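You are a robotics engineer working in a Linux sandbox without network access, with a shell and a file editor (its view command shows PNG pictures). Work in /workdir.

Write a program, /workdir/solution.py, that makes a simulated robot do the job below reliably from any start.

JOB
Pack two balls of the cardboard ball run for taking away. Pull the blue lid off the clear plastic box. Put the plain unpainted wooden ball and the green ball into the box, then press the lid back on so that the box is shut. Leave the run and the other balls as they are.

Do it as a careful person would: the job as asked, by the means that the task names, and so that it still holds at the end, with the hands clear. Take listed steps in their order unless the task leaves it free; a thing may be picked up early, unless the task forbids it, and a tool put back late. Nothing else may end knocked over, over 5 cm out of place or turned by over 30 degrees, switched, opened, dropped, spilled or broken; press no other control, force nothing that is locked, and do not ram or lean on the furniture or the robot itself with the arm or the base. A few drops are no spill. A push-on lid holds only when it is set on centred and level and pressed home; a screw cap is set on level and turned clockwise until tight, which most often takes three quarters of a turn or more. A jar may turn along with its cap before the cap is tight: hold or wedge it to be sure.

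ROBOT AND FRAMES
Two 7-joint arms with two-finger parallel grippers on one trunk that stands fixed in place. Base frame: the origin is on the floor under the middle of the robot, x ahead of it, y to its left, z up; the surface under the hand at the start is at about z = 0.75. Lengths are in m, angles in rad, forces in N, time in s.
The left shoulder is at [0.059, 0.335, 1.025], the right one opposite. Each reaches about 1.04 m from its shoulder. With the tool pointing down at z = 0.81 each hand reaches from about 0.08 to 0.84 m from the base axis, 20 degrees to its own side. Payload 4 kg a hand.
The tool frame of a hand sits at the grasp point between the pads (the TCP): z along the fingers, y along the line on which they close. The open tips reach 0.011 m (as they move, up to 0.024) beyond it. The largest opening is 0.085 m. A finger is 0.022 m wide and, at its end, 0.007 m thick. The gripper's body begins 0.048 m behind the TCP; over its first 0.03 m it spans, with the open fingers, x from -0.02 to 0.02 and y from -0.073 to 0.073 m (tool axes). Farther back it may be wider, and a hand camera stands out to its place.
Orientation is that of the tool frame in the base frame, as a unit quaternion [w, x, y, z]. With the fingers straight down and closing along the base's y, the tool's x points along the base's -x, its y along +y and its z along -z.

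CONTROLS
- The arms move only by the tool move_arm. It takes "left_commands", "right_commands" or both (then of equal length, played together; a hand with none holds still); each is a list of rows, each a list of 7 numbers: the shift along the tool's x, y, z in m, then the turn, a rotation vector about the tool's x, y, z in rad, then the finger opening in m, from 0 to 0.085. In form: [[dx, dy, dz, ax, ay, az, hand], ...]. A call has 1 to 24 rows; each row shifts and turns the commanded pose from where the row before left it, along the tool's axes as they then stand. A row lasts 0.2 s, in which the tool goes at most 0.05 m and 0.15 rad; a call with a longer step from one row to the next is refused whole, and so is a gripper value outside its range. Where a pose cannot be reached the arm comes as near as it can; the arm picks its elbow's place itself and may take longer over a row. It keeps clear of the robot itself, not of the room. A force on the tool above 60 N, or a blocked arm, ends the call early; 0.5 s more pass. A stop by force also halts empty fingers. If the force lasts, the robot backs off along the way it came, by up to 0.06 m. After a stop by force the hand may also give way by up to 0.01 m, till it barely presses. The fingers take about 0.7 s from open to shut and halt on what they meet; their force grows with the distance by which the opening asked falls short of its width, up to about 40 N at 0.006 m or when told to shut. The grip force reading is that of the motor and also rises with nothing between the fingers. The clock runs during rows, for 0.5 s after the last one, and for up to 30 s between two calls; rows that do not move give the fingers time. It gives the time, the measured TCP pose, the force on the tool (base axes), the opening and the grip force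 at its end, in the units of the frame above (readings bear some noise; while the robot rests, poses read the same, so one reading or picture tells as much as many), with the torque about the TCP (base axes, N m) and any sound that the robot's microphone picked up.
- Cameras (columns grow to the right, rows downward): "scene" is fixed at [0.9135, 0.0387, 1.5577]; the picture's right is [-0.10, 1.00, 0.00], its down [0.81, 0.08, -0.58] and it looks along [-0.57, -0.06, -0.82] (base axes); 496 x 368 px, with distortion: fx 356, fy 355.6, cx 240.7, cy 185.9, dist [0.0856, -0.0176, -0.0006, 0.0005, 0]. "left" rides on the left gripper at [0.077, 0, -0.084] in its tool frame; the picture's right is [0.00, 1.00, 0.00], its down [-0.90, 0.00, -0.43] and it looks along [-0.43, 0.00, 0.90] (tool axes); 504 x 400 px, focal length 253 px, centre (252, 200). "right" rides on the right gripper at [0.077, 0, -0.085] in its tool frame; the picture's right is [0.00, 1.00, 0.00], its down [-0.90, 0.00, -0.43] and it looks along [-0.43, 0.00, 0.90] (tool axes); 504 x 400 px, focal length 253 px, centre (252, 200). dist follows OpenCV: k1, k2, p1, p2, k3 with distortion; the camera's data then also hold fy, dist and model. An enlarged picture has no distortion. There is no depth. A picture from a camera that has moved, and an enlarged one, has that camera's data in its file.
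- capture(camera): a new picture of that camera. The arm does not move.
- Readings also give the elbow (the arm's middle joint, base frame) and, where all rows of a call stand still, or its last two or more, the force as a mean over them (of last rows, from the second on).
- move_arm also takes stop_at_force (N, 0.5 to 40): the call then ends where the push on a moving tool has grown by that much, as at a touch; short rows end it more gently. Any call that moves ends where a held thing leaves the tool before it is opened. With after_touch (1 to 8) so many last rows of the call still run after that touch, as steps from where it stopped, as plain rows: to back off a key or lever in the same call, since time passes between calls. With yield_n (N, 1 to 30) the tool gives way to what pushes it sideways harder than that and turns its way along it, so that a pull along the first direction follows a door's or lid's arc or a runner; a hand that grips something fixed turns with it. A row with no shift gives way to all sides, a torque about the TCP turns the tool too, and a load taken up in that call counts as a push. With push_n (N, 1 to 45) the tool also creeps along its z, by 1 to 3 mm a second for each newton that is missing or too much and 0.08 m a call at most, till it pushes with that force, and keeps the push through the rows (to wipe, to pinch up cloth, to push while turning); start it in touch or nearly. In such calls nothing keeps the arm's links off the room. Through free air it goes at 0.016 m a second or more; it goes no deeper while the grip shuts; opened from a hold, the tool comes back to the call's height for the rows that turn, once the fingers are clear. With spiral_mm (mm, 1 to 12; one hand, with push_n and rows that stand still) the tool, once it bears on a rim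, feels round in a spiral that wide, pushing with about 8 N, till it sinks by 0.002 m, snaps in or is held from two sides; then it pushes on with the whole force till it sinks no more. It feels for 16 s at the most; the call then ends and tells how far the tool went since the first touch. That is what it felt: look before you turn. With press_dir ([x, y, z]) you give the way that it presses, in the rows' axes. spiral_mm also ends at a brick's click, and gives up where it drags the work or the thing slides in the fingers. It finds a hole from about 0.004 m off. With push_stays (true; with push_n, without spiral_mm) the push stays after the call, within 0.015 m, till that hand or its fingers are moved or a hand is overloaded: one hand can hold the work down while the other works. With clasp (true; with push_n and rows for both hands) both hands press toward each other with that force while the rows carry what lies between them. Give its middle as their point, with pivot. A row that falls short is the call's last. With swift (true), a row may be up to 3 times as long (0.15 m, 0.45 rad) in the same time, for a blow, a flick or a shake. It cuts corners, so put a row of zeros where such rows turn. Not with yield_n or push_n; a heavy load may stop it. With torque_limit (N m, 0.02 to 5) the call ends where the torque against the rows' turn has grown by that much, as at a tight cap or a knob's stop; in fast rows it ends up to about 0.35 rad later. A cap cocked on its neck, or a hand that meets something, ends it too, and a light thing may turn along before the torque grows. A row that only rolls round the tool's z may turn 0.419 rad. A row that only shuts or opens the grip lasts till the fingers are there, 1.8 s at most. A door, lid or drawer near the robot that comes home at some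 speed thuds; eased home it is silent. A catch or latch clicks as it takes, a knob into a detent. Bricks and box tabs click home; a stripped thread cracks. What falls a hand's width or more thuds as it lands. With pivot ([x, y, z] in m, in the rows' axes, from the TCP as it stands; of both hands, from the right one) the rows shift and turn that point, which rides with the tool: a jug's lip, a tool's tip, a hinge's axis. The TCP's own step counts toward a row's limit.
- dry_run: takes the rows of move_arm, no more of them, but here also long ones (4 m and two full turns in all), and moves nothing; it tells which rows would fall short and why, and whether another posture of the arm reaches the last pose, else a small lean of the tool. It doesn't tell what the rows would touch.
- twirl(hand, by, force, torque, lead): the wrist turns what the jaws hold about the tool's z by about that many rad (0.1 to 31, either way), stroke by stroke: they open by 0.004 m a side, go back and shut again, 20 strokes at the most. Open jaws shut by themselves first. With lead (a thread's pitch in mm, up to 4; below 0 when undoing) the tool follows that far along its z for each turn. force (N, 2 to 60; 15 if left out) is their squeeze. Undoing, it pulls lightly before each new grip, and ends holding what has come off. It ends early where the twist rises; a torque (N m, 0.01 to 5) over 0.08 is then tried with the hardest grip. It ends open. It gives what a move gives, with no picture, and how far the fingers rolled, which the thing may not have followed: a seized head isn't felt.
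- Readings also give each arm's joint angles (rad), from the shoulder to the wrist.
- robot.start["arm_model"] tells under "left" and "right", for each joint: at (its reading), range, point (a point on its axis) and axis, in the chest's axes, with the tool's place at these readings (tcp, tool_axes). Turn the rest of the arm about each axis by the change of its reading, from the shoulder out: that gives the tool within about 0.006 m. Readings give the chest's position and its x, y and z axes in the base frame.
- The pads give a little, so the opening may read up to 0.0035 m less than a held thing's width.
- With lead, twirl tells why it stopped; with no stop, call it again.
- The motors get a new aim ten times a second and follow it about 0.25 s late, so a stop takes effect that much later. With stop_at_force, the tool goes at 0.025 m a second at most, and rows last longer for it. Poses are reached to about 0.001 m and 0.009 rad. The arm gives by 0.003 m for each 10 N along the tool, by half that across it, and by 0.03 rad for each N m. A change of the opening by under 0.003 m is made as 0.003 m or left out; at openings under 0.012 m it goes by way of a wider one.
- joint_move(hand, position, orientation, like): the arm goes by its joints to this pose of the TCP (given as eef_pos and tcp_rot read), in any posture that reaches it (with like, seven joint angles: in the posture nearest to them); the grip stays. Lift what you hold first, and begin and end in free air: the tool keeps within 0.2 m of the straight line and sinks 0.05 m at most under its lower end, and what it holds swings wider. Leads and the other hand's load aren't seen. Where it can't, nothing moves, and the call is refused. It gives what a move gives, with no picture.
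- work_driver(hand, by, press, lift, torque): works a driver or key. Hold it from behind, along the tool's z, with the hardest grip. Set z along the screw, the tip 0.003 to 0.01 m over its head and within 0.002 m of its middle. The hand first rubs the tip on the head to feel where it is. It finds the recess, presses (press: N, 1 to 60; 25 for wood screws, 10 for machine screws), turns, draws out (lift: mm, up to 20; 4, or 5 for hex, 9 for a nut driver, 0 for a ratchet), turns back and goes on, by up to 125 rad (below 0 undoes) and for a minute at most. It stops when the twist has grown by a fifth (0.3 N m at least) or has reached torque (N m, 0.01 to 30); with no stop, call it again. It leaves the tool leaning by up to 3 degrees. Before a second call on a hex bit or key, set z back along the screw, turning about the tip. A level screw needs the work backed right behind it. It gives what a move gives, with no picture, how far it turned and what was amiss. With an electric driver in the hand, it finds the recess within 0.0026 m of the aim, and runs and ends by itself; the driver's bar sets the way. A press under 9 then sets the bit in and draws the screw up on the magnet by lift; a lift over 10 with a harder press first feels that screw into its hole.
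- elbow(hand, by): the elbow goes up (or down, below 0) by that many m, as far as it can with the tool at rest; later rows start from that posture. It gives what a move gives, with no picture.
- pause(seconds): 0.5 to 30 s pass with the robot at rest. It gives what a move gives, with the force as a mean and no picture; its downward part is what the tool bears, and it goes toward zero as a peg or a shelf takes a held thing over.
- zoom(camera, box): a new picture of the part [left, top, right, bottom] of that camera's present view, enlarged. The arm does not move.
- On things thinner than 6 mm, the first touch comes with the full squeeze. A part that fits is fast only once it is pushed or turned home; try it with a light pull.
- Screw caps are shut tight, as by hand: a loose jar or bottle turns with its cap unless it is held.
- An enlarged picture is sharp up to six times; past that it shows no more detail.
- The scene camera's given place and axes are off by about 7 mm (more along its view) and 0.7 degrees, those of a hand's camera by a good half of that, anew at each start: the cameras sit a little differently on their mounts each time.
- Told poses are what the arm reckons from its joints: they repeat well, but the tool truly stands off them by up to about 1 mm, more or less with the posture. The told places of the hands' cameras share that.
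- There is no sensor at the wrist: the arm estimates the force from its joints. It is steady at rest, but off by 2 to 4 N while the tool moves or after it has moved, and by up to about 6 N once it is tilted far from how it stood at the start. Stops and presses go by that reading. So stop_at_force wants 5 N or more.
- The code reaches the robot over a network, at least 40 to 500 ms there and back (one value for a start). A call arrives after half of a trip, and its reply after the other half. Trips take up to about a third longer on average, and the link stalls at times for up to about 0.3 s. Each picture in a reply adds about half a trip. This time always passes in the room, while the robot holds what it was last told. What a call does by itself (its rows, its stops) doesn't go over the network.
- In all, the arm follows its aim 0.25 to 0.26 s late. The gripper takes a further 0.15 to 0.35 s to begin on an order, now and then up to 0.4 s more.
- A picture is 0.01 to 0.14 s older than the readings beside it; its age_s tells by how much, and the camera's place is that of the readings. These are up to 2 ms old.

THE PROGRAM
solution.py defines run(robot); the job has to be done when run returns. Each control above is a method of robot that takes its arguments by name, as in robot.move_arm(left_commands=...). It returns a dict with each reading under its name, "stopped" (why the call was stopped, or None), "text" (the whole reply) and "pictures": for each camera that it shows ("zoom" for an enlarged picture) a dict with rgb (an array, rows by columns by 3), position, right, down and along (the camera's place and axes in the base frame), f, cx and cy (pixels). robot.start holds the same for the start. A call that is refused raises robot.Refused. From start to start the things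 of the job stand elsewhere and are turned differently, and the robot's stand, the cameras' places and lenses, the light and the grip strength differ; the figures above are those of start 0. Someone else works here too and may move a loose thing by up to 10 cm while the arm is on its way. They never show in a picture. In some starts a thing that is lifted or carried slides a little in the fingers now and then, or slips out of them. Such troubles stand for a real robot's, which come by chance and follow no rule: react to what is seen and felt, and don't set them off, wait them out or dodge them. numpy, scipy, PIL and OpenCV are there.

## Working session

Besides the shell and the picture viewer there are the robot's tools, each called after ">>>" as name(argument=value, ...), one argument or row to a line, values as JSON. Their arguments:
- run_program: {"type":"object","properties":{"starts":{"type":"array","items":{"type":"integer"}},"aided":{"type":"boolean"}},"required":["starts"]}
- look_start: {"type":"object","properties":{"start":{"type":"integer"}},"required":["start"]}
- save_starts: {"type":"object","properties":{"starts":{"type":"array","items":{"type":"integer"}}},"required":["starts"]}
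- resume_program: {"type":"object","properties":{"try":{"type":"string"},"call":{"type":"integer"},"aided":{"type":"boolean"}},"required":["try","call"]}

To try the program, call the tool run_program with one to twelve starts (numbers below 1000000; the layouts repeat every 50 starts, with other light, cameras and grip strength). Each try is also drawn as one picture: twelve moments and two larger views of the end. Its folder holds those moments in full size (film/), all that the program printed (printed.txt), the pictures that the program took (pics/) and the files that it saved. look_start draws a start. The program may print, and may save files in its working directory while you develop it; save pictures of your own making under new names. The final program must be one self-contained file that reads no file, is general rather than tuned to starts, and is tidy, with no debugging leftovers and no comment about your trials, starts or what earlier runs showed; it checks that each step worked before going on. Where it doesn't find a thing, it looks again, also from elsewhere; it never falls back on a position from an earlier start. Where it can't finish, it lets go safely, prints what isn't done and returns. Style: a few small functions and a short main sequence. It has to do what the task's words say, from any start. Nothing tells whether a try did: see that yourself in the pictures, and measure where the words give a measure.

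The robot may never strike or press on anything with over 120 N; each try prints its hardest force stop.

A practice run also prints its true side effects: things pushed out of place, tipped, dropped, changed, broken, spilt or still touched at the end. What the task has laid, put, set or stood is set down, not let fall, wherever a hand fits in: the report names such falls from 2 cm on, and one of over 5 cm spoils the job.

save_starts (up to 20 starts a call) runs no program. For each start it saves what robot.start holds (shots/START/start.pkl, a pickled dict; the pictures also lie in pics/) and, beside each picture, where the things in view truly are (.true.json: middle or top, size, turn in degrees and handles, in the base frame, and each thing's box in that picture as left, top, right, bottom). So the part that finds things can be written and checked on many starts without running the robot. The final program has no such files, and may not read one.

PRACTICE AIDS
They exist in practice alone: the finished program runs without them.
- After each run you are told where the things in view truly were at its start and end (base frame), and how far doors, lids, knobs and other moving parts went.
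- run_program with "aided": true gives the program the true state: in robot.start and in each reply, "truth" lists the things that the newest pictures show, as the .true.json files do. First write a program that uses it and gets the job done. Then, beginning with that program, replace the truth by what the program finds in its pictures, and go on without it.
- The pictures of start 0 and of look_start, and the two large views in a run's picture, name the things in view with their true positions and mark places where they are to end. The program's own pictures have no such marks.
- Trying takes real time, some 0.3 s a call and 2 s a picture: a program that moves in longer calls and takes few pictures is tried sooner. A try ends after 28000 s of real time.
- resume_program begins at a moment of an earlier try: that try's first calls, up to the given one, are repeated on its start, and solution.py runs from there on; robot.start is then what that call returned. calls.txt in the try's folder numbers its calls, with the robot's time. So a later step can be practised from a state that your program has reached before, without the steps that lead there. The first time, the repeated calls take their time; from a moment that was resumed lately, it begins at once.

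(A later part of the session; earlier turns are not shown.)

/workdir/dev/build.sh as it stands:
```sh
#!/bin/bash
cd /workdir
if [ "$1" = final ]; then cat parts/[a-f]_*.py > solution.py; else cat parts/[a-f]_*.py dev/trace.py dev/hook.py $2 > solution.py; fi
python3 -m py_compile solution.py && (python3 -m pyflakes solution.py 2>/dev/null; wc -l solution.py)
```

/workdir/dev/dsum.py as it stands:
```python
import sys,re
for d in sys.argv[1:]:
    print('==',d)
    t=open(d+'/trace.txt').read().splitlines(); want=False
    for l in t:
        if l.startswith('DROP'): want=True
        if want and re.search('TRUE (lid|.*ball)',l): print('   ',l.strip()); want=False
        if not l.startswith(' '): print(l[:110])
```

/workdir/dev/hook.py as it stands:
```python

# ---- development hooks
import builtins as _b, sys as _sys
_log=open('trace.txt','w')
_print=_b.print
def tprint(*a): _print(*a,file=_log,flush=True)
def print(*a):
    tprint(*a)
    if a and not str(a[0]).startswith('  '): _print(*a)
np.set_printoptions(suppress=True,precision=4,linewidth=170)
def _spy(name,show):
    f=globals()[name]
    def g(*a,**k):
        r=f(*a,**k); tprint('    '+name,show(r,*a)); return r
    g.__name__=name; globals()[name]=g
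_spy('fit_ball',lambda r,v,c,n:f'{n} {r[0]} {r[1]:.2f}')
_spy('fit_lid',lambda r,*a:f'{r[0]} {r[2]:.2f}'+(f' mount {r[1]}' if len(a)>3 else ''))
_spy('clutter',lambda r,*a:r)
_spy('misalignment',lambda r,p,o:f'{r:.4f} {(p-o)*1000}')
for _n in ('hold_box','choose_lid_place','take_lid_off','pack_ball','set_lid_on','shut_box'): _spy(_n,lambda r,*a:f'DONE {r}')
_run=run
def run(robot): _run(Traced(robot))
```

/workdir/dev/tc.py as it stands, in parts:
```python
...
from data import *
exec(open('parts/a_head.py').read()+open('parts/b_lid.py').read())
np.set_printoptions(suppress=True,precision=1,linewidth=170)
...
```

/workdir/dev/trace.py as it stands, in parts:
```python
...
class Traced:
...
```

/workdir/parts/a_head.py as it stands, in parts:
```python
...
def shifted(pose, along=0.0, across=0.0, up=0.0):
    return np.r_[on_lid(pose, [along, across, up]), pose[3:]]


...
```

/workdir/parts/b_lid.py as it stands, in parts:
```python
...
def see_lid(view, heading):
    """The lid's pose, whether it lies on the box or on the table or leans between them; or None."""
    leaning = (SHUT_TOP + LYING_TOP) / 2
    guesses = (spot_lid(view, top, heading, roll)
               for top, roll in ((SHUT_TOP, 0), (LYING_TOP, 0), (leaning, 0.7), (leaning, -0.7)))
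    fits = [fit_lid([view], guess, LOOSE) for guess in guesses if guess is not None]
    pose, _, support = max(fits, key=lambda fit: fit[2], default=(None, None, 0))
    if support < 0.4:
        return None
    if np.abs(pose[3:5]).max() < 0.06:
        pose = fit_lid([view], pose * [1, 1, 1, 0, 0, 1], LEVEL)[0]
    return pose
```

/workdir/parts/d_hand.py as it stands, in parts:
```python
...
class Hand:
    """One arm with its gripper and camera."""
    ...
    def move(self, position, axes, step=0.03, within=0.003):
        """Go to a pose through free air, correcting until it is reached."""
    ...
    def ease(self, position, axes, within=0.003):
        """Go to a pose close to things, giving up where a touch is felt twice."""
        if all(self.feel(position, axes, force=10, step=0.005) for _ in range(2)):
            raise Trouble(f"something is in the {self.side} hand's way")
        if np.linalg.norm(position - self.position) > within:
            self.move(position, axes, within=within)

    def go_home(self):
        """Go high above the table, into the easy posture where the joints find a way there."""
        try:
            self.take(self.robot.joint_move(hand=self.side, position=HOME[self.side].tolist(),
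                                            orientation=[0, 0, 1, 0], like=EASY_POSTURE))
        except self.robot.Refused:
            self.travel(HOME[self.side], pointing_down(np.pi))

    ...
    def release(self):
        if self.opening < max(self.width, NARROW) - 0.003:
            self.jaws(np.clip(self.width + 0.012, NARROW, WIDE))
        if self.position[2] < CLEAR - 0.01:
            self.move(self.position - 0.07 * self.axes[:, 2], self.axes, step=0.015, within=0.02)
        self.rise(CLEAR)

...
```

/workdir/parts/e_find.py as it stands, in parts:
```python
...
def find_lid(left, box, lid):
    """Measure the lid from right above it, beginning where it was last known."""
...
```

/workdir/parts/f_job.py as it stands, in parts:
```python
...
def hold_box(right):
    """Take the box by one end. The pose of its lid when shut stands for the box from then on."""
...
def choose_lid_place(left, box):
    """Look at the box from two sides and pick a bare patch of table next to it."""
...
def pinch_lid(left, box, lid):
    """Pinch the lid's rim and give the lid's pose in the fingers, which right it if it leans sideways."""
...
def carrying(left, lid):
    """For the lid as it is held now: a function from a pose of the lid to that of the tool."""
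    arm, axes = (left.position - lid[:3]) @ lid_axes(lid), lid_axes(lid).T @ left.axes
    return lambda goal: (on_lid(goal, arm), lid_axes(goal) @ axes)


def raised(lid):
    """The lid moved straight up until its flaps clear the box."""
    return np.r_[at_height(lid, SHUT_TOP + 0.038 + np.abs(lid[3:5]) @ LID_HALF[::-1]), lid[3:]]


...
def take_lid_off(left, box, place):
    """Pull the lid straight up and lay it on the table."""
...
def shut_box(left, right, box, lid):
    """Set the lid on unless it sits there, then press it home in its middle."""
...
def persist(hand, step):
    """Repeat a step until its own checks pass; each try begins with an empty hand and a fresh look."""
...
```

```bash
cd /workdir; cat > dev/e19.py <<'EOF'
def run(robot):
    robot=Traced(robot)
    rng=np.random.default_rng(int(abs(robot.start['left_eef_pos'][0]*1e4+robot.start['right_eef_pos'][1]*1e7)))
    left, right = Hand(robot, "left"), Hand(robot, "right")
    left.go_home(); right.go_home()
    box = persist(right, lambda: hold_box(right))
    place = persist(left, lambda: choose_lid_place(left, box()))
    globals()['print']=tprint
    def drop(along,across):
        b=box()
        lid=pinch_lid(left,b,find_lid(left,b,b)); carry=carrying(left,lid)
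        left.move(*carry(raised(lid)),step=0.005,within=0.005)
        left.ease(*carry(raised(shifted(b,along=along,across=across))))
        left.release()
    try:
        for k in range(6):
            along,across=rng.uniform(-0.005,0.08),rng.uniform(-0.035,0.02)
            tprint('CYCLE',round(along,3),round(across,3))
            persist(left,lambda: drop(along,across))
            tprint('DROP')
            left.sounds=''
            if k%2:
                lid = persist(left, lambda: take_lid_off(left, box(), place))
            else:
                lid = box()
            persist(left, lambda: shut_box(left, right, box(), lid))
            _print('cycle',k,'ok')
    except Trouble as t:
        _print('FAILED',t)
EOF
dev/build.sh dev dev/e19.py
```

```text
862 solution.py
```

>>> run_program(
  starts=[5,9,13,27],
  aided=true,
)

```text
start 5: the program ran to its end; ended at 912 s after 505 calls; force stops 0; side effects: stock box is still touched; picture: runs/038_start5/film.png
truly, at the start (base frame, m): stock box middle [0.45, -0.15, 0.78], turned -90.0 degrees; wooden ball middle [0.724, -0.043, 0.778], turned -90.0 degrees; green ball middle [0.55, -0.028, 0.759], turned -47.0 degrees; lid middle [0.45, -0.15, 0.809], turned -90.0 degrees; space key middle [0.625, 0.254, 0.854], slid to -0.0 (shut 0.0, open 0.002); left arrow key middle [0.661, 0.203, 0.854], slid to -0.0 (shut 0.0, open 0.002); alt key middle [0.589, 0.306, 0.854], slid to -0.0 (shut 0.0, open 0.002); up arrow key middle [0.673, 0.186, 0.854], slid to -0.0 (shut 0.0, open 0.002); fn key middle [0.577, 0.323, 0.854], slid to -0.0 (shut 0.0, open 0.002); B key middle [0.642, 0.269, 0.854], slid to -0.0 (shut 0.0, open 0.002); down arrow key middle [0.684, 0.169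, 0.854], slid to -0.0 (shut 0.0, open 0.002); N key middle [0.652, 0.256, 0.854], slid to -0.0 (shut 0.0, open 0.002); V key middle [0.633, 0.283, 0.854], slid to -0.0 (shut 0.0, open 0.002); ctrl key middle [0.565, 0.34, 0.854], slid to -0.0 (shut 0.0, open 0.002); M key middle [0.661, 0.242, 0.854], slid to -0.0 (shut 0.0, open 0.002); C key middle [0.623, 0.296, 0.854], slid to -0.0 (shut 0.0, open 0.002)
truly, at the end (base frame, m): stock box middle [0.457, -0.161, 0.78], turned -91.0 degrees; wooden ball middle [0.725, -0.043, 0.778], turned -90.0 degrees; green ball middle [0.673, 0.011, 0.759], turned 143.0 degrees; lid middle [0.457, -0.161, 0.809], turned -91.0 degrees; craft stick middle [0.495, -0.55, 0.751], turned -78.0 degrees; cardboard ball run middle [0.807, -0.269, 0.855], turned -90.0 degrees; right arrow key middle [0.696, 0.152, 0.854], slid to -0.0 (shut 0.0, open 0.002); down arrow key middle [0.684, 0.169, 0.854], slid to -0.0 (shut 0.0, open 0.002); carrying handle middle [0.627, 0.192, 0.793], turned to 0.0 degrees (shut 0.0, open 90.0); up arrow key middle [0.673, 0.186, 0.854], slid to -0.0 (shut 0.0, open 0.002); left arrow key middle [0.661, 0.203, 0.854], slid to -0.0 (shut 0.0, open 0.002); right shift key middle [0.708, 0.175, 0.854], slid to -0.0 (shut 0.0, open 0.002); slash key middle [0.69, 0.201, 0.854], slid to -0.0 (shut 0.0, open 0.002); full stop key middle [0.68, 0.215, 0.854], slid to -0.0 (shut 0.0, open 0.002); enter key middle [0.729, 0.185, 0.854], slid to -0.0 (shut 0.0, open 0.002); comma key middle [0.671, 0.228, 0.854], slid to -0.0 (shut 0.0, open 0.002)
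truly, parts that move: space key slides from 0 (shut) to 2 (open) mm: -0 at the start, -0 to -0 on the way, -0 at the end; left arrow key slides from 0 (shut) to 2 (open) mm: -0 at the start, -0 to -0 on the way, -0 at the end; alt key slides from 0 (shut) to 2 (open) mm: -0 at the start, -0 to -0 on the way, -0 at the end; up arrow key slides from 0 (shut) to 2 (open) mm: -0 at the start, -0 to -0 on the way, -0 at the end; fn key slides from 0 (shut) to 2 (open) mm: -0 at the start, -0 to -0 on the way, -0 at the end; B key slides from 0 (shut) to 2 (open) mm: -0 at the start, -0 to -0 on the way, -0 at the end; down arrow key slides from 0 (shut) to 2 (open) mm: -0 at the start, -0 to -0 on the way, -0 at the end; N key slides from 0 (shut) to 2 (open) mm: -0 at the start, -0 to -0 on the way, -0 at the end
cycle 0 ok
cycle 1 ok
cycle 2 ok
cycle 3 ok
cycle 4 ok
cycle 5 ok

start 9: the program ran to its end; ended at 547 s after 355 calls; force stops 0; side effects: stock box is still touched; picture: runs/038_start9/film.png
truly, at the start (base frame, m): stock box middle [0.45, -0.15, 0.78], turned -90.0 degrees; wooden ball middle [0.724, -0.043, 0.778], turned -90.0 degrees; green ball middle [0.64, -0.049, 0.759], turned 108.0 degrees; lid middle [0.45, -0.15, 0.809], turned -90.0 degrees; space key middle [0.625, 0.254, 0.854], slid to -0.0 (shut 0.0, open 0.002); left arrow key middle [0.661, 0.203, 0.854], slid to -0.0 (shut 0.0, open 0.002); up arrow key middle [0.673, 0.186, 0.854], slid to -0.0 (shut 0.0, open 0.002); down arrow key middle [0.684, 0.169, 0.854], slid to -0.0 (shut 0.0, open 0.002); alt key middle [0.589, 0.306, 0.854], slid to -0.0 (shut 0.0, open 0.002); right arrow key middle [0.696, 0.152, 0.854], slid to -0.0 (shut 0.0, open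 0.002); M key middle [0.661, 0.242, 0.854], slid to -0.0 (shut 0.0, open 0.002); N key middle [0.652, 0.256, 0.854], slid to -0.0 (shut 0.0, open 0.002); comma key middle [0.671, 0.228, 0.854], slid to -0.0 (shut 0.0, open 0.002); B key middle [0.642, 0.269, 0.854], slid to -0.0 (shut 0.0, open 0.002); fn key middle [0.577, 0.323, 0.854], slid to -0.0 (shut 0.0, open 0.002); full stop key middle [0.68, 0.215, 0.854], slid to -0.0 (shut 0.0, open 0.002)
truly, at the end (base frame, m): stock box middle [0.449, -0.149, 0.78], turned -90.0 degrees; wooden ball middle [0.724, -0.043, 0.778], turned -90.0 degrees; green ball middle [0.676, -0.027, 0.759], turned 154.0 degrees; lid middle [0.599, -0.084, 0.758], turned -83.0 degrees; right arrow key middle [0.696, 0.152, 0.854], slid to -0.0 (shut 0.0, open 0.002); carrying handle middle [0.627, 0.192, 0.793], turned to 0.0 degrees (shut 0.0, open 90.0); down arrow key middle [0.684, 0.169, 0.854], slid to -0.0 (shut 0.0, open 0.002); cardboard ball run middle [0.807, -0.269, 0.855], turned -90.0 degrees; up arrow key middle [0.673, 0.186, 0.854], slid to -0.0 (shut 0.0, open 0.002); right shift key middle [0.708, 0.175, 0.854], slid to -0.0 (shut 0.0, open 0.002); left arrow key middle [0.661, 0.203, 0.854], slid to -0.0 (shut 0.0, open 0.002); slash key middle [0.69, 0.201, 0.854], slid to -0.0 (shut 0.0, open 0.002); enter key middle [0.729, 0.185, 0.854], slid to -0.0 (shut 0.0, open 0.002); full stop key middle [0.68, 0.215, 0.854], slid to -0.0 (shut 0.0, open 0.002); craft stick middle [0.495, -0.55, 0.751], turned -78.0 degrees; apostrophe key middle [0.713, 0.207, 0.854], slid to -0.0 (shut 0.0, open 0.002)
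truly, parts that move: space key slides from 0 (shut) to 2 (open) mm: -0 at the start, -0 to -0 on the way, -0 at the end; left arrow key slides from 0 (shut) to 2 (open) mm: -0 at the start, -0 to -0 on the way, -0 at the end; up arrow key slides from 0 (shut) to 2 (open) mm: -0 at the start, -0 to -0 on the way, -0 at the end; down arrow key slides from 0 (shut) to 2 (open) mm: -0 at the start, -0 to -0 on the way, -0 at the end; alt key slides from 0 (shut) to 2 (open) mm: -0 at the start, -0 to -0 on the way, -0 at the end; right arrow key slides from 0 (shut) to 2 (open) mm: -0 at the start, -0 to -0 on the way, -0 at the end; M key slides from 0 (shut) to 2 (open) mm: -0 at the start, -0 to -0 on the way, -0 at the end; N key slides from 0 (shut) to 2 (open) mm: -0 at the start, -0 to -0 on the way, -0 at the end
cycle 0 ok
cycle 1 ok
cycle 2 ok
FAILED a step failed 8 times

start 13: the program ran to its end; ended at 876 s after 438 calls; force stops 0; side effects: stock box is still touched; picture: runs/038_start13/film.png
truly, at the start (base frame, m): stock box middle [0.45, -0.15, 0.78], turned -90.0 degrees; wooden ball middle [0.724, -0.043, 0.778], turned -90.0 degrees; green ball middle [0.601, -0.159, 0.759], turned -118.0 degrees; lid middle [0.45, -0.15, 0.809], turned -90.0 degrees; space key middle [0.625, 0.254, 0.854], slid to -0.0 (shut 0.0, open 0.002); left arrow key middle [0.661, 0.203, 0.854], slid to -0.0 (shut 0.0, open 0.002); up arrow key middle [0.673, 0.186, 0.854], slid to -0.0 (shut 0.0, open 0.002); alt key middle [0.589, 0.306, 0.854], slid to -0.0 (shut 0.0, open 0.002); down arrow key middle [0.684, 0.169, 0.854], slid to -0.0 (shut 0.0, open 0.002); fn key middle [0.577, 0.323, 0.854], slid to -0.0 (shut 0.0, open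 0.002); N key middle [0.652, 0.256, 0.854], slid to -0.0 (shut 0.0, open 0.002); M key middle [0.661, 0.242, 0.854], slid to -0.0 (shut 0.0, open 0.002); B key middle [0.642, 0.269, 0.854], slid to -0.0 (shut 0.0, open 0.002); comma key middle [0.671, 0.228, 0.854], slid to -0.0 (shut 0.0, open 0.002); right arrow key middle [0.696, 0.152, 0.854], slid to -0.0 (shut 0.0, open 0.002); V key middle [0.633, 0.283, 0.854], slid to -0.0 (shut 0.0, open 0.002)
truly, at the end (base frame, m): stock box middle [0.451, -0.15, 0.78], turned -90.0 degrees; wooden ball middle [0.724, -0.043, 0.778], turned -90.0 degrees; green ball middle [0.601, -0.159, 0.759], turned -118.0 degrees; lid middle [0.451, -0.15, 0.809], turned -90.0 degrees; cardboard ball run middle [0.807, -0.269, 0.855], turned -90.0 degrees; right arrow key middle [0.696, 0.152, 0.854], slid to -0.0 (shut 0.0, open 0.002); down arrow key middle [0.684, 0.169, 0.854], slid to -0.0 (shut 0.0, open 0.002); carrying handle middle [0.627, 0.192, 0.793], turned to 0.0 degrees (shut 0.0, open 90.0); up arrow key middle [0.673, 0.186, 0.854], slid to -0.0 (shut 0.0, open 0.002); left arrow key middle [0.661, 0.203, 0.854], slid to -0.0 (shut 0.0, open 0.002); right shift key middle [0.708, 0.175, 0.854], slid to -0.0 (shut 0.0, open 0.002); slash key middle [0.69, 0.201, 0.854], slid to -0.0 (shut 0.0, open 0.002); full stop key middle [0.68, 0.215, 0.854], slid to -0.0 (shut 0.0, open 0.002); enter key middle [0.729, 0.185, 0.854], slid to -0.0 (shut 0.0, open 0.002); comma key middle [0.671, 0.228, 0.854], slid to -0.0 (shut 0.0, open 0.002); space key middle [0.625, 0.254, 0.854], slid to -0.0 (shut 0.0, open 0.002)
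truly, parts that move: space key slides from 0 (shut) to 2 (open) mm: -0 at the start, -0 to -0 on the way, -0 at the end; left arrow key slides from 0 (shut) to 2 (open) mm: -0 at the start, -0 to -0 on the way, -0 at the end; up arrow key slides from 0 (shut) to 2 (open) mm: -0 at the start, -0 to -0 on the way, -0 at the end; alt key slides from 0 (shut) to 2 (open) mm: -0 at the start, -0 to -0 on the way, -0 at the end; down arrow key slides from 0 (shut) to 2 (open) mm: -0 at the start, -0 to -0 on the way, -0 at the end; fn key slides from 0 (shut) to 2 (open) mm: -0 at the start, -0 to -0 on the way, -0 at the end; N key slides from 0 (shut) to 2 (open) mm: -0 at the start, -0 to -0 on the way, -0 at the end; M key slides from 0 (shut) to 2 (open) mm: -0 at the start, -0 to -0 on the way, -0 at the end
cycle 0 ok
cycle 1 ok
cycle 2 ok
cycle 3 ok
cycle 4 ok
cycle 5 ok

start 27: the program ran to its end; ended at 751 s after 401 calls; force stops 0; side effects: stock box is still touched; picture: runs/038_start27/film.png
truly, at the start (base frame, m): stock box middle [0.45, -0.15, 0.78], turned -90.0 degrees; wooden ball middle [0.724, -0.043, 0.778], turned -90.0 degrees; green ball middle [0.541, -0.058, 0.759], turned -31.0 degrees; down arrow key middle [0.684, 0.169, 0.854], slid to -0.0 (shut 0.0, open 0.002); right arrow key middle [0.696, 0.152, 0.854], slid to -0.0 (shut 0.0, open 0.002); up arrow key middle [0.673, 0.186, 0.854], slid to -0.0 (shut 0.0, open 0.002); left arrow key middle [0.661, 0.203, 0.854], slid to -0.0 (shut 0.0, open 0.002); right shift key middle [0.708, 0.175, 0.854], slid to -0.0 (shut 0.0, open 0.002); slash key middle [0.69, 0.201, 0.854], slid to -0.0 (shut 0.0, open 0.002); full stop key middle [0.68, 0.215, 0.854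], slid to -0.0 (shut 0.0, open 0.002); space key middle [0.625, 0.254, 0.854], slid to -0.0 (shut 0.0, open 0.002); comma key middle [0.671, 0.228, 0.854], slid to -0.0 (shut 0.0, open 0.002); M key middle [0.661, 0.242, 0.854], slid to -0.0 (shut 0.0, open 0.002); N key middle [0.652, 0.256, 0.854], slid to -0.0 (shut 0.0, open 0.002); enter key middle [0.729, 0.185, 0.854], slid to -0.0 (shut 0.0, open 0.002); apostrophe key middle [0.713, 0.207, 0.854], slid to -0.0 (shut 0.0, open 0.002)
truly, at the end (base frame, m): stock box middle [0.451, -0.149, 0.78], turned -90.0 degrees; wooden ball middle [0.724, -0.043, 0.778], turned -90.0 degrees; green ball middle [0.541, -0.058, 0.759], turned -31.0 degrees; lid middle [0.451, -0.149, 0.809], turned -90.0 degrees; craft stick middle [0.495, -0.55, 0.751], turned -78.0 degrees; cardboard ball run middle [0.807, -0.269, 0.855], turned -90.0 degrees; right arrow key middle [0.696, 0.152, 0.854], slid to -0.0 (shut 0.0, open 0.002); down arrow key middle [0.684, 0.169, 0.854], slid to -0.0 (shut 0.0, open 0.002); carrying handle middle [0.627, 0.192, 0.793], turned to 0.0 degrees (shut 0.0, open 90.0); up arrow key middle [0.673, 0.186, 0.854], slid to -0.0 (shut 0.0, open 0.002); left arrow key middle [0.661, 0.203, 0.854], slid to -0.0 (shut 0.0, open 0.002); right shift key middle [0.708, 0.175, 0.854], slid to -0.0 (shut 0.0, open 0.002); slash key middle [0.69, 0.201, 0.854], slid to -0.0 (shut 0.0, open 0.002); full stop key middle [0.68, 0.215, 0.854], slid to -0.0 (shut 0.0, open 0.002); enter key middle [0.729, 0.185, 0.854], slid to -0.0 (shut 0.0, open 0.002); comma key middle [0.671, 0.228, 0.854], slid to -0.0 (shut 0.0, open 0.002)
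truly, parts that move: down arrow key slides from 0 (shut) to 2 (open) mm: -0 at the start, -0 to -0 on the way, -0 at the end; right arrow key slides from 0 (shut) to 2 (open) mm: -0 at the start, -0 to -0 on the way, -0 at the end; up arrow key slides from 0 (shut) to 2 (open) mm: -0 at the start, -0 to -0 on the way, -0 at the end; left arrow key slides from 0 (shut) to 2 (open) mm: -0 at the start, -0 to -0 on the way, -0 at the end; right shift key slides from 0 (shut) to 2 (open) mm: -0 at the start, -0 to -0 on the way, -0 at the end; slash key slides from 0 (shut) to 2 (open) mm: -0 at the start, -0 to -0 on the way, -0 at the end; full stop key slides from 0 (shut) to 2 (open) mm: -0 at the start, -0 to -0 on the way, -0 at the end; space key slides from 0 (shut) to 2 (open) mm: -0 at the start, -0 to -0 on the way, -0 at the end
cycle 0 ok
cycle 1 ok
cycle 2 ok
cycle 3 ok
cycle 4 ok
cycle 5 ok
```

```bash
cd /workdir; python3 dev/dsum.py runs/038_*
```

```text
== runs/038_start13
CYCLE 0.059 -0.013
DROP
    TRUE lid [0.483, -0.066, 0.804] -95.0 26
CYCLE 0.053 -0.017
DROP
    TRUE lid [0.468, -0.093, 0.814] -90.0 16
Try 1: the lid has not gone home.
CYCLE -0.005 0.014
DROP
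    TRUE lid [0.425, -0.148, 0.818] -89.0 16
CYCLE 0.06 0.019
DROP
    TRUE lid [0.384, -0.083, 0.788] -116.0 40
Try 1: the left hand lost what it held.
CYCLE -0.004 -0.014
DROP
    TRUE lid [0.466, -0.149, 0.818] -91.0 13
CYCLE 0.055 -0.022
DROP
    TRUE lid [0.519, -0.083, 0.788] -73.0 40
== runs/038_start27
CYCLE 0.002 0.012
DROP
    TRUE lid [0.414, -0.147, 0.815] -92.0 21
CYCLE 0.052 0.001
DROP
    TRUE lid [0.444, -0.094, 0.814] -91.0 11
CYCLE 0.066 -0.013
DROP
    TRUE lid [0.455, -0.041, 0.798] -93.0 22
CYCLE 0.015 -0.022
DROP
    TRUE lid [0.474, -0.132, 0.82] -87.0 16
CYCLE -0.0 -0.022
DROP
    TRUE lid [0.471, -0.148, 0.817] -89.0 13
CYCLE 0.043 -0.015
DROP
    TRUE lid [0.462, -0.104, 0.815] -89.0 11
== runs/038_start5
CYCLE 0.049 -0.024
DROP
    TRUE green ball [0.673, 0.011, 0.759] 143.0 13
Try 1: something is in the left hand's way.
Try 2: the left hand lost what it held.
Try 3: the left hand lost what it held.
CYCLE 0.064 -0.034
DROP
    TRUE lid [0.526, -0.102, 0.788] -76.0 40
CYCLE 0.055 -0.001
DROP
    TRUE lid [0.456, -0.095, 0.811] -90.0 8
CYCLE 0.022 -0.023
DROP
    TRUE lid [0.477, -0.139, 0.819] -89.0 14
Try 1: the lid has not gone home.
CYCLE 0.066 -0.01
DROP
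    TRUE lid [0.458, -0.049, 0.798] -91.0 21
CYCLE 0.002 -0.003
DROP
    TRUE lid [0.457, -0.161, 0.814] -91.0 4
Try 1: the lid has not gone home.
== runs/038_start9
CYCLE -0.003 0.009
DROP
    TRUE lid [0.432, -0.149, 0.818] -90.0 7
Try 1: the left hand lost what it held.
CYCLE 0.068 0.002
DROP
    TRUE lid [0.449, -0.041, 0.798] -90.0 21
CYCLE 0.051 -0.008
DROP
    TRUE lid [0.456, -0.098, 0.815] -92.0 11
CYCLE 0.061 -0.029
Try 1: the left hand lost what it held.
Try 2: the left hand did not get hold of the lid's rim.
Try 3: the left hand did not get hold of the lid's rim.
Try 4: the left hand did not get hold of the lid's rim.
Try 5: the left hand did not get hold of the lid's rim.
Try 6: the left hand did not get hold of the lid's rim.
Try 7: the left hand did not get hold of the lid's rim.
Try 8: the left hand did not get hold of the lid's rim.
```

```bash
cd /workdir; awk '/CYCLE 0.061 -0.029/{f=1} f' runs/038_start9/trace.txt | grep -v 'fit_lid' | cut -c1-200 | head -40; echo =====; awk '/CYCLE 0.049 -0.024/{f=1} f' runs/038_start5/trace.txt | cut -c1-200 | head -100
```

```text
CYCLE 0.061 -0.029
  #233 t=354.8 l [0.4742, -0.1302, 0.9475] F=[1, -1, 0] w=0.0000   
  #235 PIC left left
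  #236 t=359.6 l [0.4061, -0.1461, 0.8994] F=[3, -2, -2] w=0.0281   
  #237 t=362.2 l [0.4065, -0.1465, 0.8493] F=[0, -2, 0] w=0.0281 {'stop_at_force': 10}  
  #238 t=363.8 l [0.4054, -0.1463, 0.8376] F=[1, 0, 3] w=0.0281 {'stop_at_force': 6}  
  #239 t=365.1 l [0.406, -0.1464, 0.8384] F=[-2, 0, 5] w=0.0121   
  #240 t=367.3 l [0.406, -0.1471, 0.8729] F=[0, -1, -2] w=0.0121   ['heard: pop']
  #241 t=370.8 l [0.437, -0.0862, 0.8778] F=[0, 0, 0] w=0.0000 {'stop_at_force': 10} row 14 (left hand): the held thing left the tool; the commanded pose is now the 
Try 1: the left hand lost what it held.
  #242 t=372.1 l [0.4371, -0.0862, 0.8776] F=[0, 0, 0] w=0.0281   
  #243 t=373.8 l [0.4373, -0.0865, 0.948] F=[0, -2, -1] w=0.0281   
  #245 t=378.3 l [0.4747, -0.1297, 0.9463] F=[-1, -2, 0] w=0.0281   
      TRUE green ball [0.676, -0.027, 0.759] 154.0 98
      TRUE lid [0.599, -0.084, 0.758] -83.0 180
  #247 PIC left left
  #248 t=381.7 l [0.6215, -0.0612, 0.8995] F=[0, -4, -3] w=0.0281   
  #249 t=382.5 l [0.6214, -0.061, 0.8996] F=[-1, -1, 0] w=0.0281 {'stop_at_force': 10}  
  #251 PIC left left
  #252 t=387.3 l [0.5615, -0.1104, 0.9] F=[-2, -1, -2] w=0.0281   
  #253 t=391.2 l [0.5607, -0.1107, 0.8148] F=[0, -1, 0] w=0.0281 {'stop_at_force': 10}  
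  #254 t=392.8 l [0.5616, -0.1103, 0.8022] F=[-2, -1, 0] w=0.0281 {'stop_at_force': 6}  
  #255 t=394.0 l [0.5617, -0.1102, 0.8022] F=[-2, -1, 0] w=0.0000   
Try 2: the left hand did not get hold of the lid's rim.
  #256 t=395.3 l [0.5617, -0.1103, 0.8022] F=[-2, -1, 0] w=0.0281   
  #257 t=397.1 l [0.5616, -0.1101, 0.8723] F=[0, -1, 0] w=0.0281   
  #258 t=398.2 l [0.5613, -0.11, 0.8999] F=[0, -2, 0] w=0.0281   
  #260 t=402.8 l [0.4749, -0.1304, 0.9465] F=[0, 0, 1] w=0.0281   
  #262 PIC left left
  #263 t=406.0 l [0.6214, -0.0621, 0.8996] F=[-1, -1, 1] w=0.0281   
  #264 t=406.8 l [0.6211, -0.0619, 0.8987] F=[0, 0, 0] w=0.0281 {'stop_at_force': 10}  
  #266 PIC left left
  #267 t=411.6 l [0.561, -0.1096, 0.9002] F=[0, -1, -1] w=0.0281   
  #268 t=415.7 l [0.5605, -0.1097, 0.8149] F=[-1, 0, 1] w=0.0281 {'stop_at_force': 10}  
  #269 t=417.3 l [0.5609, -0.111, 0.802] F=[-3, -2, -1] w=0.0281 {'stop_at_force': 6}  
  #270 t=418.5 l [0.5608, -0.1109, 0.8019] F=[-3, -2, -1] w=0.0000   
Try 3: the left hand did not get hold of the lid's rim.
  #271 t=419.8 l [0.5608, -0.1109, 0.8019] F=[-3, -2, 0] w=0.0281   
  #272 t=421.5 l [0.5609, -0.1108, 0.8718] F=[-1, -2, 0] w=0.0281   
  #273 t=422.5 l [0.5611, -0.1104, 0.9] F=[-1, 0, -1] w=0.0281   
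=====
CYCLE 0.049 -0.024
  #28 t=49.5 l [0.4759, -0.1286, 0.9466] F=[-1, 0, -2] w=0.0851   
  #30 PIC left left
    fit_lid [ 0.4505 -0.1482  0.8173 -0.0191  0.025   1.5559] 0.96
    fit_lid [ 0.4505 -0.1482  0.8173 -0.0191  0.025   1.5559] 0.96
    fit_lid [ 0.4505 -0.1482  0.8173 -0.0184  0.0248  1.5559] 0.96
    fit_lid [ 0.4504 -0.1482  0.8173 -0.0205  0.0254  1.5557] 0.96
    fit_lid [ 0.4507 -0.1491  0.8177 -0.      0.      1.562 ] 0.93
  #31 t=54.8 l [0.4085, -0.1468, 0.9004] F=[-1, 0, -1] w=0.0285   
  #32 t=57.9 l [0.4077, -0.1451, 0.8495] F=[-1, 0, 0] w=0.0285 {'stop_at_force': 10}  
  #33 t=59.6 l [0.4079, -0.1456, 0.8377] F=[-1, 2, 3] w=0.0285 {'stop_at_force': 6}  
  #34 t=61.0 l [0.4082, -0.146, 0.8388] F=[-1, 3, 5] w=0.0120   
  #35 t=63.3 l [0.4073, -0.1457, 0.8732] F=[-1, 0, -1] w=0.0120   ['heard: pop']
  #36 t=66.2 l [0.4329, -0.098, 0.8762] F=[-1, 1, -1] w=0.0120 {'stop_at_force': 10}  
  #37 t=67.6 l [0.4326, -0.0982, 0.8762] F=[-1, 1, -1] w=0.0280   
  #38 t=69.3 l [0.4316, -0.0974, 0.9456] F=[-1, 1, 0] w=0.0280   
DROP
      TRUE green ball [0.673, 0.011, 0.759] 143.0 13
      TRUE lid [0.519, -0.071, 0.788] -74.0 40
  #42 PIC right right
    fit_lid [ 0.4661 -0.1491  0.8347  0.2848  0.0292  1.614 ] 0.10
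  #43 t=77.2 l [0.4771, -0.1289, 0.9471] F=[-1, 1, 0] w=0.0280   
  #45 PIC left left
    fit_lid [ 0.525  -0.0708  0.7941  0.694  -0.0017  1.8522] 0.92
    fit_lid [ 0.4816 -0.0735  0.8224 -1.7464  0.1112  1.7996] 0.66
  #46 t=80.5 l [0.5375, -0.0467, 0.9249] F=[-1, 0, -1] w=0.0280   
  #48 PIC left left
    fit_lid [ 0.5246 -0.0698  0.7938  0.6908  0.0003  1.8517] 1.00
    fit_lid [ 0.5246 -0.0698  0.7938  0.691   0.0002  1.8517] 1.00
    fit_lid [ 0.5015 -0.071   0.7813 -1.0631 -0.0774  1.8668] 0.68
  #49 t=85.9 l [0.5049, -0.1023, 0.9002] F=[0, 0, -2] w=0.0280   
  #50 t=88.6 l [0.5047, -0.1017, 0.8508] F=[0, -1, -2] w=0.0280 {'stop_at_force': 10}  
  #51 t=90.4 l [0.502, -0.1024, 0.8371] F=[-1, 0, -2] w=0.0280 {'stop_at_force': 6}  
  #52 t=91.7 l [0.5023, -0.1024, 0.8397] F=[0, 0, 0] w=0.0141   
  #53 t=94.8 l [0.5013, -0.1023, 0.8961] F=[-1, 1, -2] w=0.0141 {'stop_at_force': 10}  
  #54 t=97.0 l [0.4075, 0.0151, 0.8763] F=[0, -1, 0] w=0.0141   
  #55 t=99.5 l [0.4078, -0.0141, 0.8758] F=[-2, 1, 0] w=0.0136 {'stop_at_force': 10} row 9 (left hand): the force on the tool changed by as much as was asked; the c 
  #56 t=101.2 l [0.4091, -0.0218, 0.8763] F=[-1, 0, -2] w=0.0136 {'stop_at_force': 10} row 5 (left hand): the force on the tool changed by as much as was asked; the c 
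Try 1: something is in the left hand's way.
  #57 t=103.0 l [0.4087, -0.021, 0.8673] F=[0, 2, 0] w=0.0136 {'stop_at_force': 6} row 5 (left hand): the force on the tool changed by as much as was asked; the c 
  #58 t=104.3 l [0.4089, -0.0224, 0.8677] F=[0, 0, -1] w=0.0280   
  #59 t=106.0 l [0.4084, -0.0233, 0.9378] F=[-1, 1, -1] w=0.0280   
      TRUE stock box [0.455, -0.16, 0.78] -91.0 0
      TRUE lid [0.426, 0.001, 0.768] -84.0 0
  #62 PIC right right
    fit_lid [ 0.4666 -0.1579  0.8188  0.0908  0.0214  1.6952] 0.16
  #63 t=112.5 l [0.4762, -0.1298, 0.947] F=[0, 0, 0] w=0.0280   
  #65 PIC left left
    fit_lid [ 0.4269  0.0011  0.7761 -0.006   0.0088  1.6602] 0.85
    fit_lid [ 0.4269  0.0011  0.7761 -0.0061  0.0088  1.6602] 0.85
    fit_lid [ 0.4269  0.0011  0.7761 -0.0053  0.009   1.6602] 0.85
    fit_lid [ 0.4269  0.0011  0.7761 -0.0067  0.0087  1.6603] 0.85
    fit_lid [ 0.427   0.0007  0.7759 -0.      0.      1.6611] 0.85
  #66 t=116.4 l [0.45, 0.0231, 0.9058] F=[-1, 0, -2] w=0.0280   
  #68 PIC left left
    fit_lid [ 0.4258  0.0013  0.7759 -0.0053  0.007   1.6583] 1.00
    fit_lid [ 0.4258  0.0013  0.7759 -0.0053  0.007   1.6583] 1.00
    fit_lid [ 0.4258  0.0013  0.7759 -0.004   0.0069  1.6584] 1.00
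    fit_lid [ 0.4257  0.0013  0.7759 -0.0068  0.007   1.6583] 1.00
    fit_lid [ 0.4258  0.0011  0.776  -0.      0.      1.6596] 1.00
  #69 t=119.8 l [0.4189, 0.0801, 0.9005] F=[-1, 1, -1] w=0.0280   
  #70 t=124.4 l [0.4197, 0.0795, 0.8078] F=[-1, 1, -1] w=0.0280 {'stop_at_force': 10}  
  #71 t=126.4 l [0.4184, 0.0791, 0.7968] F=[-2, 1, 0] w=0.0280 {'stop_at_force': 6} row 5 (left hand): the force on the tool changed by as much as was asked; the c 
  #72 t=127.9 l [0.4185, 0.0788, 0.7974] F=[-2, 0, 1] w=0.0120   
  #73 t=131.5 l [0.4181, 0.0795, 0.8717] F=[-2, 0, -3] w=0.0000 {'stop_at_force': 10} row 16 (left hand): the held thing left the tool; the commanded pose is now the 
Try 2: the left hand lost what it held.
  #74 t=133.1 l [0.4179, 0.0796, 0.8718] F=[-2, 0, -3] w=0.0280   
  #75 t=134.8 l [0.4184, 0.0795, 0.9415] F=[-1, 0, -1] w=0.0280   
      TRUE lid [0.423, 0.0, 0.768] -85.0 0
  #78 PIC right right
    fit_lid [ 0.4651 -0.1578  0.8193  0.0816  0.026   1.6922] 0.16
  #79 t=140.0 l [0.4761, -0.1292, 0.9475] F=[-2, 2, -1] w=0.0280   
  #81 PIC left left
    fit_lid [ 0.4242  0.0005  0.7762 -0.0054  0.0074  1.6504] 0.84
    fit_lid [ 0.4242  0.0005  0.7762 -0.0056  0.0074  1.6503] 0.84
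    fit_lid [ 0.4242  0.0005  0.7762 -0.0047  0.0075  1.6503] 0.84
    fit_lid [ 0.4242  0.0005  0.7762 -0.0062  0.0073  1.6504] 0.84
    fit_lid [ 0.4243  0.0001  0.7761 -0.      0.      1.651 ] 0.84
  #82 t=143.9 l [0.4477, 0.0223, 0.9063] F=[0, 0, -1] w=0.0280   
  #84 PIC left left
    fit_lid [ 0.423   0.0007  0.7761 -0.0049  0.0051  1.6498] 1.00
    fit_lid [ 0.4231  0.0007  0.7761 -0.0007  0.0046  1.6499] 1.00
    fit_lid [ 0.423   0.0007  0.7761 -0.0036  0.005   1.6498] 1.00
    fit_lid [ 0.423   0.0007  0.7761 -0.0064  0.0051  1.6498] 1.00
    fit_lid [ 0.4231  0.0006  0.7762 -0.      0.      1.6507] 1.00
  #85 t=147.2 l [0.4171, 0.079, 0.9002] F=[0, 1, 0] w=0.0280   
  #86 t=151.7 l [0.417, 0.0792, 0.8087] F=[-2, 0, 1] w=0.0280 {'stop_at_force': 10}  
  #87 t=153.6 l [0.4173, 0.0782, 0.7965] F=[-2, 0, 6] w=0.0280 {'stop_at_force': 6}  
  #88 t=155.0 l [0.4177, 0.079, 0.7975] F=[-2, 1, 8] w=0.0120   
  #89 t=158.7 l [0.4167, 0.0797, 0.8722] F=[0, 0, -2] w=0.0000 {'stop_at_force': 10} row 16 (left hand): the held thing left the tool; the commanded pose is now the 
Try 3: the left hand lost what it held.
  #90 t=160.2 l [0.4167, 0.0798, 0.8722] F=[0, 0, -2] w=0.0280   
  #91 t=161.9 l [0.4162, 0.0797, 0.9427] F=[-2, 1, -1] w=0.0280   
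      TRUE lid [0.425, 0.006, 0.768] -87.0 0
  #94 PIC right right
    fit_lid [ 0.4651 -0.157   0.8191  0.0838  0.0201  1.6518] 0.15
  #95 t=167.3 l [0.4765, -0.1295, 0.9467] F=[-1, 0, 0] w=0.0280   
  #97 PIC left left
    fit_lid [ 0.4262  0.0065  0.7763 -0.0072  0.0086  1.6147] 0.86
    fit_lid [ 0.4261  0.0065  0.7763 -0.0073  0.0086  1.6147] 0.86
```

```bash
cd /workdir; for s in 13 5; do grep -B26 -A32 'not gone home' runs/038_start$s/trace.txt | cut -c1-190 | head -62; echo ==========; done
```

```text
  #137 PIC right right
    fit_lid [ 0.452  -0.1381  0.8431  0.0156 -0.0026  1.5597] 0.61
    misalignment 0.0010 [ 0.87    0.7841  0.1645 11.5504  0.6084 -9.9934]
  #138 t=292.0 l [0.4506, -0.0708, 0.8652] F=[-1, 2, 0] w=0.0120 {'stop_at_force': 10}  
  #139 t=294.3 l [0.4496, -0.07, 0.8509] F=[-2, 1, 0] w=0.0120 {'stop_at_force': 6}  
      TRUE lid [0.451, -0.149, 0.823] -90.0 0
  #141 PIC right right
    fit_lid [ 0.4512 -0.1483  0.8303 -0.0034 -0.0012  1.5767] 0.70
    misalignment 0.0006 [ 0.0796  0.5628 -0.6354 -7.4342  1.9417  6.9443]
  #142 t=298.6 l [0.4499, -0.0704, 0.8408] F=[-1, 1, 2] w=0.0120 {'stop_at_force': 6}  
  #143 t=300.1 l [0.4499, -0.0704, 0.8409] F=[-1, 1, 2] w=0.0280   
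  #144 t=302.0 l [0.4501, -0.0703, 0.9108] F=[-1, -1, 1] w=0.0280   
    set_lid_on DONE None
      TRUE lid [0.45, -0.15, 0.811] -90.0 0
  #146 PIC right right
    fit_lid [ 0.4508 -0.1488  0.8182  0.0043 -0.003   1.5709] 0.75
    misalignment 0.0003 [-0.2503 -0.003   1.3025  0.2374  0.1515  1.2269]
  #147 t=305.9 l [0.4509, -0.1458, 0.9] F=[0, 1, 2] w=0.0000   
  #148 t=309.2 l [0.4518, -0.1456, 0.8417] F=[-2, -1, 2] w=0.0000 {'stop_at_force': 10}  
  #149 t=313.4 l [0.451, -0.1462, 0.8387] F=[-2, -1, 2] w=0.0000 {'stop_at_force': 5} row 17 (left hand): the force on the tool changed by as much as was asked; the  ['heard: snap']
  #150 t=316.4 l [0.4514, -0.1466, 0.8382] F=[-7, 5, 25] w=0.0000 {'push_n': 25}  
  #151 t=318.1 l [0.451, -0.1458, 0.8852] F=[-1, 0, 0] w=0.0000   
  #152 t=319.2 l [0.4512, -0.1468, 0.8997] F=[0, 0, 1] w=0.0000   
  #154 PIC right right
    fit_lid [ 0.4507 -0.1487  0.8182  0.0043 -0.0029  1.5712] 0.75
    misalignment 0.0004 [-0.3751  0.0897  1.2943  0.2519  0.2329  1.4887]
Try 1: the lid has not gone home.
  #155 t=323.1 l [0.4514, -0.1467, 0.8994] F=[0, 0, 1] w=0.0280   
  #157 t=328.3 l [0.4085, -0.1463, 0.9002] F=[1, 0, 1] w=0.0280   
  #158 t=331.4 l [0.4077, -0.1454, 0.849] F=[-1, -1, 2] w=0.0280 {'stop_at_force': 10}  
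  #159 t=333.6 l [0.4089, -0.1462, 0.8385] F=[0, 0, 4] w=0.0280 {'stop_at_force': 6} row 5 (left hand): the force on the tool changed by as much as was asked; the c 
  #160 t=335.4 l [0.4081, -0.146, 0.839] F=[-2, 0, 4] w=0.0120   
  #161 t=336.9 l [0.4093, -0.1461, 0.8487] F=[0, -1, 1] w=0.0120   ['heard: pop']
  #162 t=339.0 l [0.4086, -0.1462, 0.8476] F=[1, -1, 2] w=0.0120 {'stop_at_force': 6} row 6 (left hand): the force on the tool changed by as much as was asked; the c 
  #163 t=340.5 l [0.4086, -0.1462, 0.8475] F=[1, -2, 1] w=0.0280   
  #164 t=342.4 l [0.4093, -0.1458, 0.9175] F=[-2, 0, 2] w=0.0280   
  #166 PIC right right
    fit_lid [ 0.4508 -0.1486  0.8182  0.0037 -0.0029  1.5717] 0.74
    misalignment 0.0002 [-0.126   0.1595  1.3008 -0.333   0.2273  1.9548]
    misalignment 0.0002 [-0.126   0.1595  1.3008 -0.333   0.2273  1.9548]
  #167 t=348.4 l [0.4513, -0.1463, 0.9003] F=[-1, 1, 2] w=0.0000   
  #168 t=351.8 l [0.4505, -0.1462, 0.8429] F=[-1, 0, 3] w=0.0000 {'stop_at_force': 10}  
  #169 t=355.9 l [0.4511, -0.1463, 0.8387] F=[-1, 0, 4] w=0.0000 {'stop_at_force': 5} row 16 (left hand): the force on the tool changed by as much as was asked; the  
  #170 t=358.9 l [0.4513, -0.147, 0.837] F=[-4, 6, 24] w=0.0000 {'push_n': 25}  ['heard: snap']
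  #171 t=360.6 l [0.4508, -0.1462, 0.8843] F=[0, 0, -1] w=0.0000   
  #172 t=361.7 l [0.4516, -0.1472, 0.9001] F=[-1, 1, 0] w=0.0000   
      TRUE lid [0.451, -0.15, 0.809] -90.0 0
  #174 PIC right right
    fit_lid [ 0.451  -0.1489  0.817   0.0038 -0.0027  1.5721] 0.74
    misalignment 0.0002 [ 0.0957 -0.1609  0.1018 -0.262   0.4672  2.3467]
    shut_box DONE None
CYCLE -0.005 0.014
  #176 t=366.6 l [0.4759, -0.1277, 0.9463] F=[-1, -1, 1] w=0.0000   
  #178 PIC left left
    fit_lid [ 0.45   -0.1495  0.8176 -0.0086  0.0174  1.5638] 0.97
    fit_lid [ 0.45   -0.1495  0.8176 -0.0086  0.0174  1.5638] 0.97
    fit_lid [ 0.45   -0.1495  0.8176 -0.0079  0.0172  1.5639] 0.97
    fit_lid [ 0.45   -0.1495  0.8175 -0.0096  0.0178  1.5637] 0.97
    fit_lid [ 0.4501 -0.1501  0.8178 -0.      0.      1.5675] 0.94
==========
      TRUE lid [0.457, -0.159, 0.824] -91.0 0
  #326 PIC right right
    fit_lid [ 0.4578 -0.1591  0.8321 -0.0087  0.0032  1.5688] 0.58
    misalignment 0.0014 [ 1.3535  0.8236  0.5018 -4.5099  2.8318  7.6086]
  #327 t=585.0 l [0.4578, -0.0809, 0.8531] F=[-2, 0, -1] w=0.0120 {'stop_at_force': 6}  
      TRUE lid [0.455, -0.16, 0.823] -91.0 0
  #329 PIC right right
    fit_lid [ 0.4565 -0.1601  0.8315  0.0011 -0.0017  1.5594] 0.64
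    misalignment 0.0004 [ 0.0869 -0.1688 -0.1397  5.2286 -2.094  -1.8101]
  #330 t=588.6 l [0.458, -0.081, 0.842] F=[0, 0, 0] w=0.0120 {'stop_at_force': 6}  
  #331 t=590.0 l [0.4579, -0.0809, 0.8423] F=[0, 0, 0] w=0.0280   
  #332 t=591.7 l [0.4582, -0.0808, 0.9117] F=[0, 0, -1] w=0.0280   
    set_lid_on DONE None
      TRUE lid [0.456, -0.16, 0.811] -91.0 0
  #334 PIC right right
    fit_lid [ 0.4571 -0.1603  0.8188 -0.0044  0.0009  1.5595] 0.74
    misalignment 0.0006 [ 0.6081 -0.4145  1.1613 -0.1966  0.5898 -1.6538]
  #335 t=594.8 l [0.4561, -0.1567, 0.8999] F=[-1, 0, 0] w=0.0000   
  #336 t=598.1 l [0.4568, -0.1567, 0.8436] F=[-1, 0, -1] w=0.0000 {'stop_at_force': 10}  
  #337 t=601.5 l [0.457, -0.1568, 0.8394] F=[-2, 0, 0] w=0.0000 {'stop_at_force': 5} row 14 (left hand): the force on the tool changed by as much as was asked; the  ['heard: snap']
  #338 t=604.2 l [0.4574, -0.1577, 0.8389] F=[-5, 6, 25] w=0.0000 {'push_n': 25}  
  #339 t=605.8 l [0.4566, -0.1572, 0.8825] F=[0, 1, -1] w=0.0000   
  #340 t=606.7 l [0.4572, -0.1583, 0.9] F=[0, 1, 0] w=0.0000   
  #342 PIC right right
    fit_lid [ 0.4572 -0.1604  0.8185 -0.0032  0.0004  1.5594] 0.73
    misalignment 0.0007 [ 0.7282 -0.467   0.9369  0.9875  0.0528 -1.7846]
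Try 1: the lid has not gone home.
  #343 t=610.0 l [0.4575, -0.1582, 0.9] F=[0, 1, 0] w=0.0280   
  #345 t=614.7 l [0.4149, -0.156, 0.9001] F=[-1, 1, -1] w=0.0280   
  #346 t=617.7 l [0.4134, -0.1577, 0.8491] F=[-1, 0, 0] w=0.0280 {'stop_at_force': 10}  
  #347 t=618.6 l [0.4137, -0.1566, 0.8497] F=[-2, 0, 0] w=0.0280   
  #348 t=619.5 l [0.4142, -0.1566, 0.8495] F=[-1, 0, -1] w=0.0280   
  #349 t=621.8 l [0.4142, -0.1567, 0.839] F=[-2, 0, -1] w=0.0280 {'stop_at_force': 6} row 6 (left hand): the force on the tool changed by as much as was asked; the c 
  #350 t=623.3 l [0.4137, -0.157, 0.8396] F=[-3, 0, 1] w=0.0120   
  #351 t=624.8 l [0.4148, -0.1564, 0.8486] F=[-1, 0, -1] w=0.0120   ['heard: pop']
  #352 t=626.7 l [0.4144, -0.1569, 0.8482] F=[-1, 0, 0] w=0.0120 {'stop_at_force': 6} row 6 (left hand): the force on the tool changed by as much as was asked; the c 
  #353 t=628.1 l [0.4144, -0.1569, 0.8481] F=[0, 0, -1] w=0.0280   
  #354 t=629.8 l [0.4142, -0.1569, 0.9193] F=[-1, 0, -2] w=0.0280   
  #356 PIC right right
    fit_lid [ 0.457  -0.1605  0.8185 -0.0033  0.0007  1.5543] 0.74
    misalignment 0.0006 [-0.0666 -0.3595  0.9052  0.8463  0.3001 -6.5098]
    misalignment 0.0006 [-0.0666 -0.3595  0.9052  0.8463  0.3001 -6.5098]
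  #357 t=635.1 l [0.4565, -0.157, 0.8987] F=[-2, 1, -1] w=0.0000   
  #358 t=638.2 l [0.4567, -0.1568, 0.8429] F=[-2, 0, 0] w=0.0000 {'stop_at_force': 10}  
  #359 t=642.6 l [0.4568, -0.1569, 0.8394] F=[-1, 1, 1] w=0.0000 {'stop_at_force': 5} row 18 (left hand): the force on the tool changed by as much as was asked; the  
  #360 t=645.3 l [0.4572, -0.1574, 0.8377] F=[-5, 6, 26] w=0.0000 {'push_n': 25}  ['heard: snap']
  #361 t=646.8 l [0.457, -0.157, 0.883] F=[-1, 0, -1] w=0.0000   
  #362 t=647.8 l [0.457, -0.1576, 0.8992] F=[-1, 0, -1] w=0.0000   
      TRUE lid [0.456, -0.16, 0.809] -91.0 0
  #364 PIC right right
    fit_lid [ 0.4572 -0.1603  0.8174 -0.0037  0.      1.5556] 0.74
    misalignment 0.0004 [ 0.2172 -0.1687 -0.1834  0.4795 -0.3428 -5.2135]
    shut_box DONE None
CYCLE 0.066 -0.01
  #366 t=651.8 l [0.4827, -0.1397, 0.9486] F=[-2, 0, -1] w=0.0000   
  #368 PIC left left
    fit_lid [ 0.456  -0.1589  0.8173 -0.0167  0.0275  1.5308] 0.96
    fit_lid [ 0.456  -0.1589  0.8172 -0.0168  0.0276  1.5307] 0.96
    fit_lid [ 0.456  -0.1589  0.8173 -0.0161  0.0275  1.5308] 0.96
--
      TRUE lid [0.456, -0.16, 0.823] -91.0 0
  #468 PIC right right
==========
```

```bash
cd /workdir; python3 - <<'EOF'
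p='parts/b_lid.py'
s=open(p).read()
old="""    pose, _, support = max(fits, key=lambda fit: fit[2], default=(None, None, 0))
"""
new="""    fits = [fit for fit in fits if abs(fit[0][3]) < 1]
    pose, _, support = max(fits, key=lambda fit: fit[2], default=(None, None, 0))
"""
assert old in s
open(p,'w').write(s.replace(old,new))
EOF
dev/build.sh dev
```

```text
834 solution.py
```

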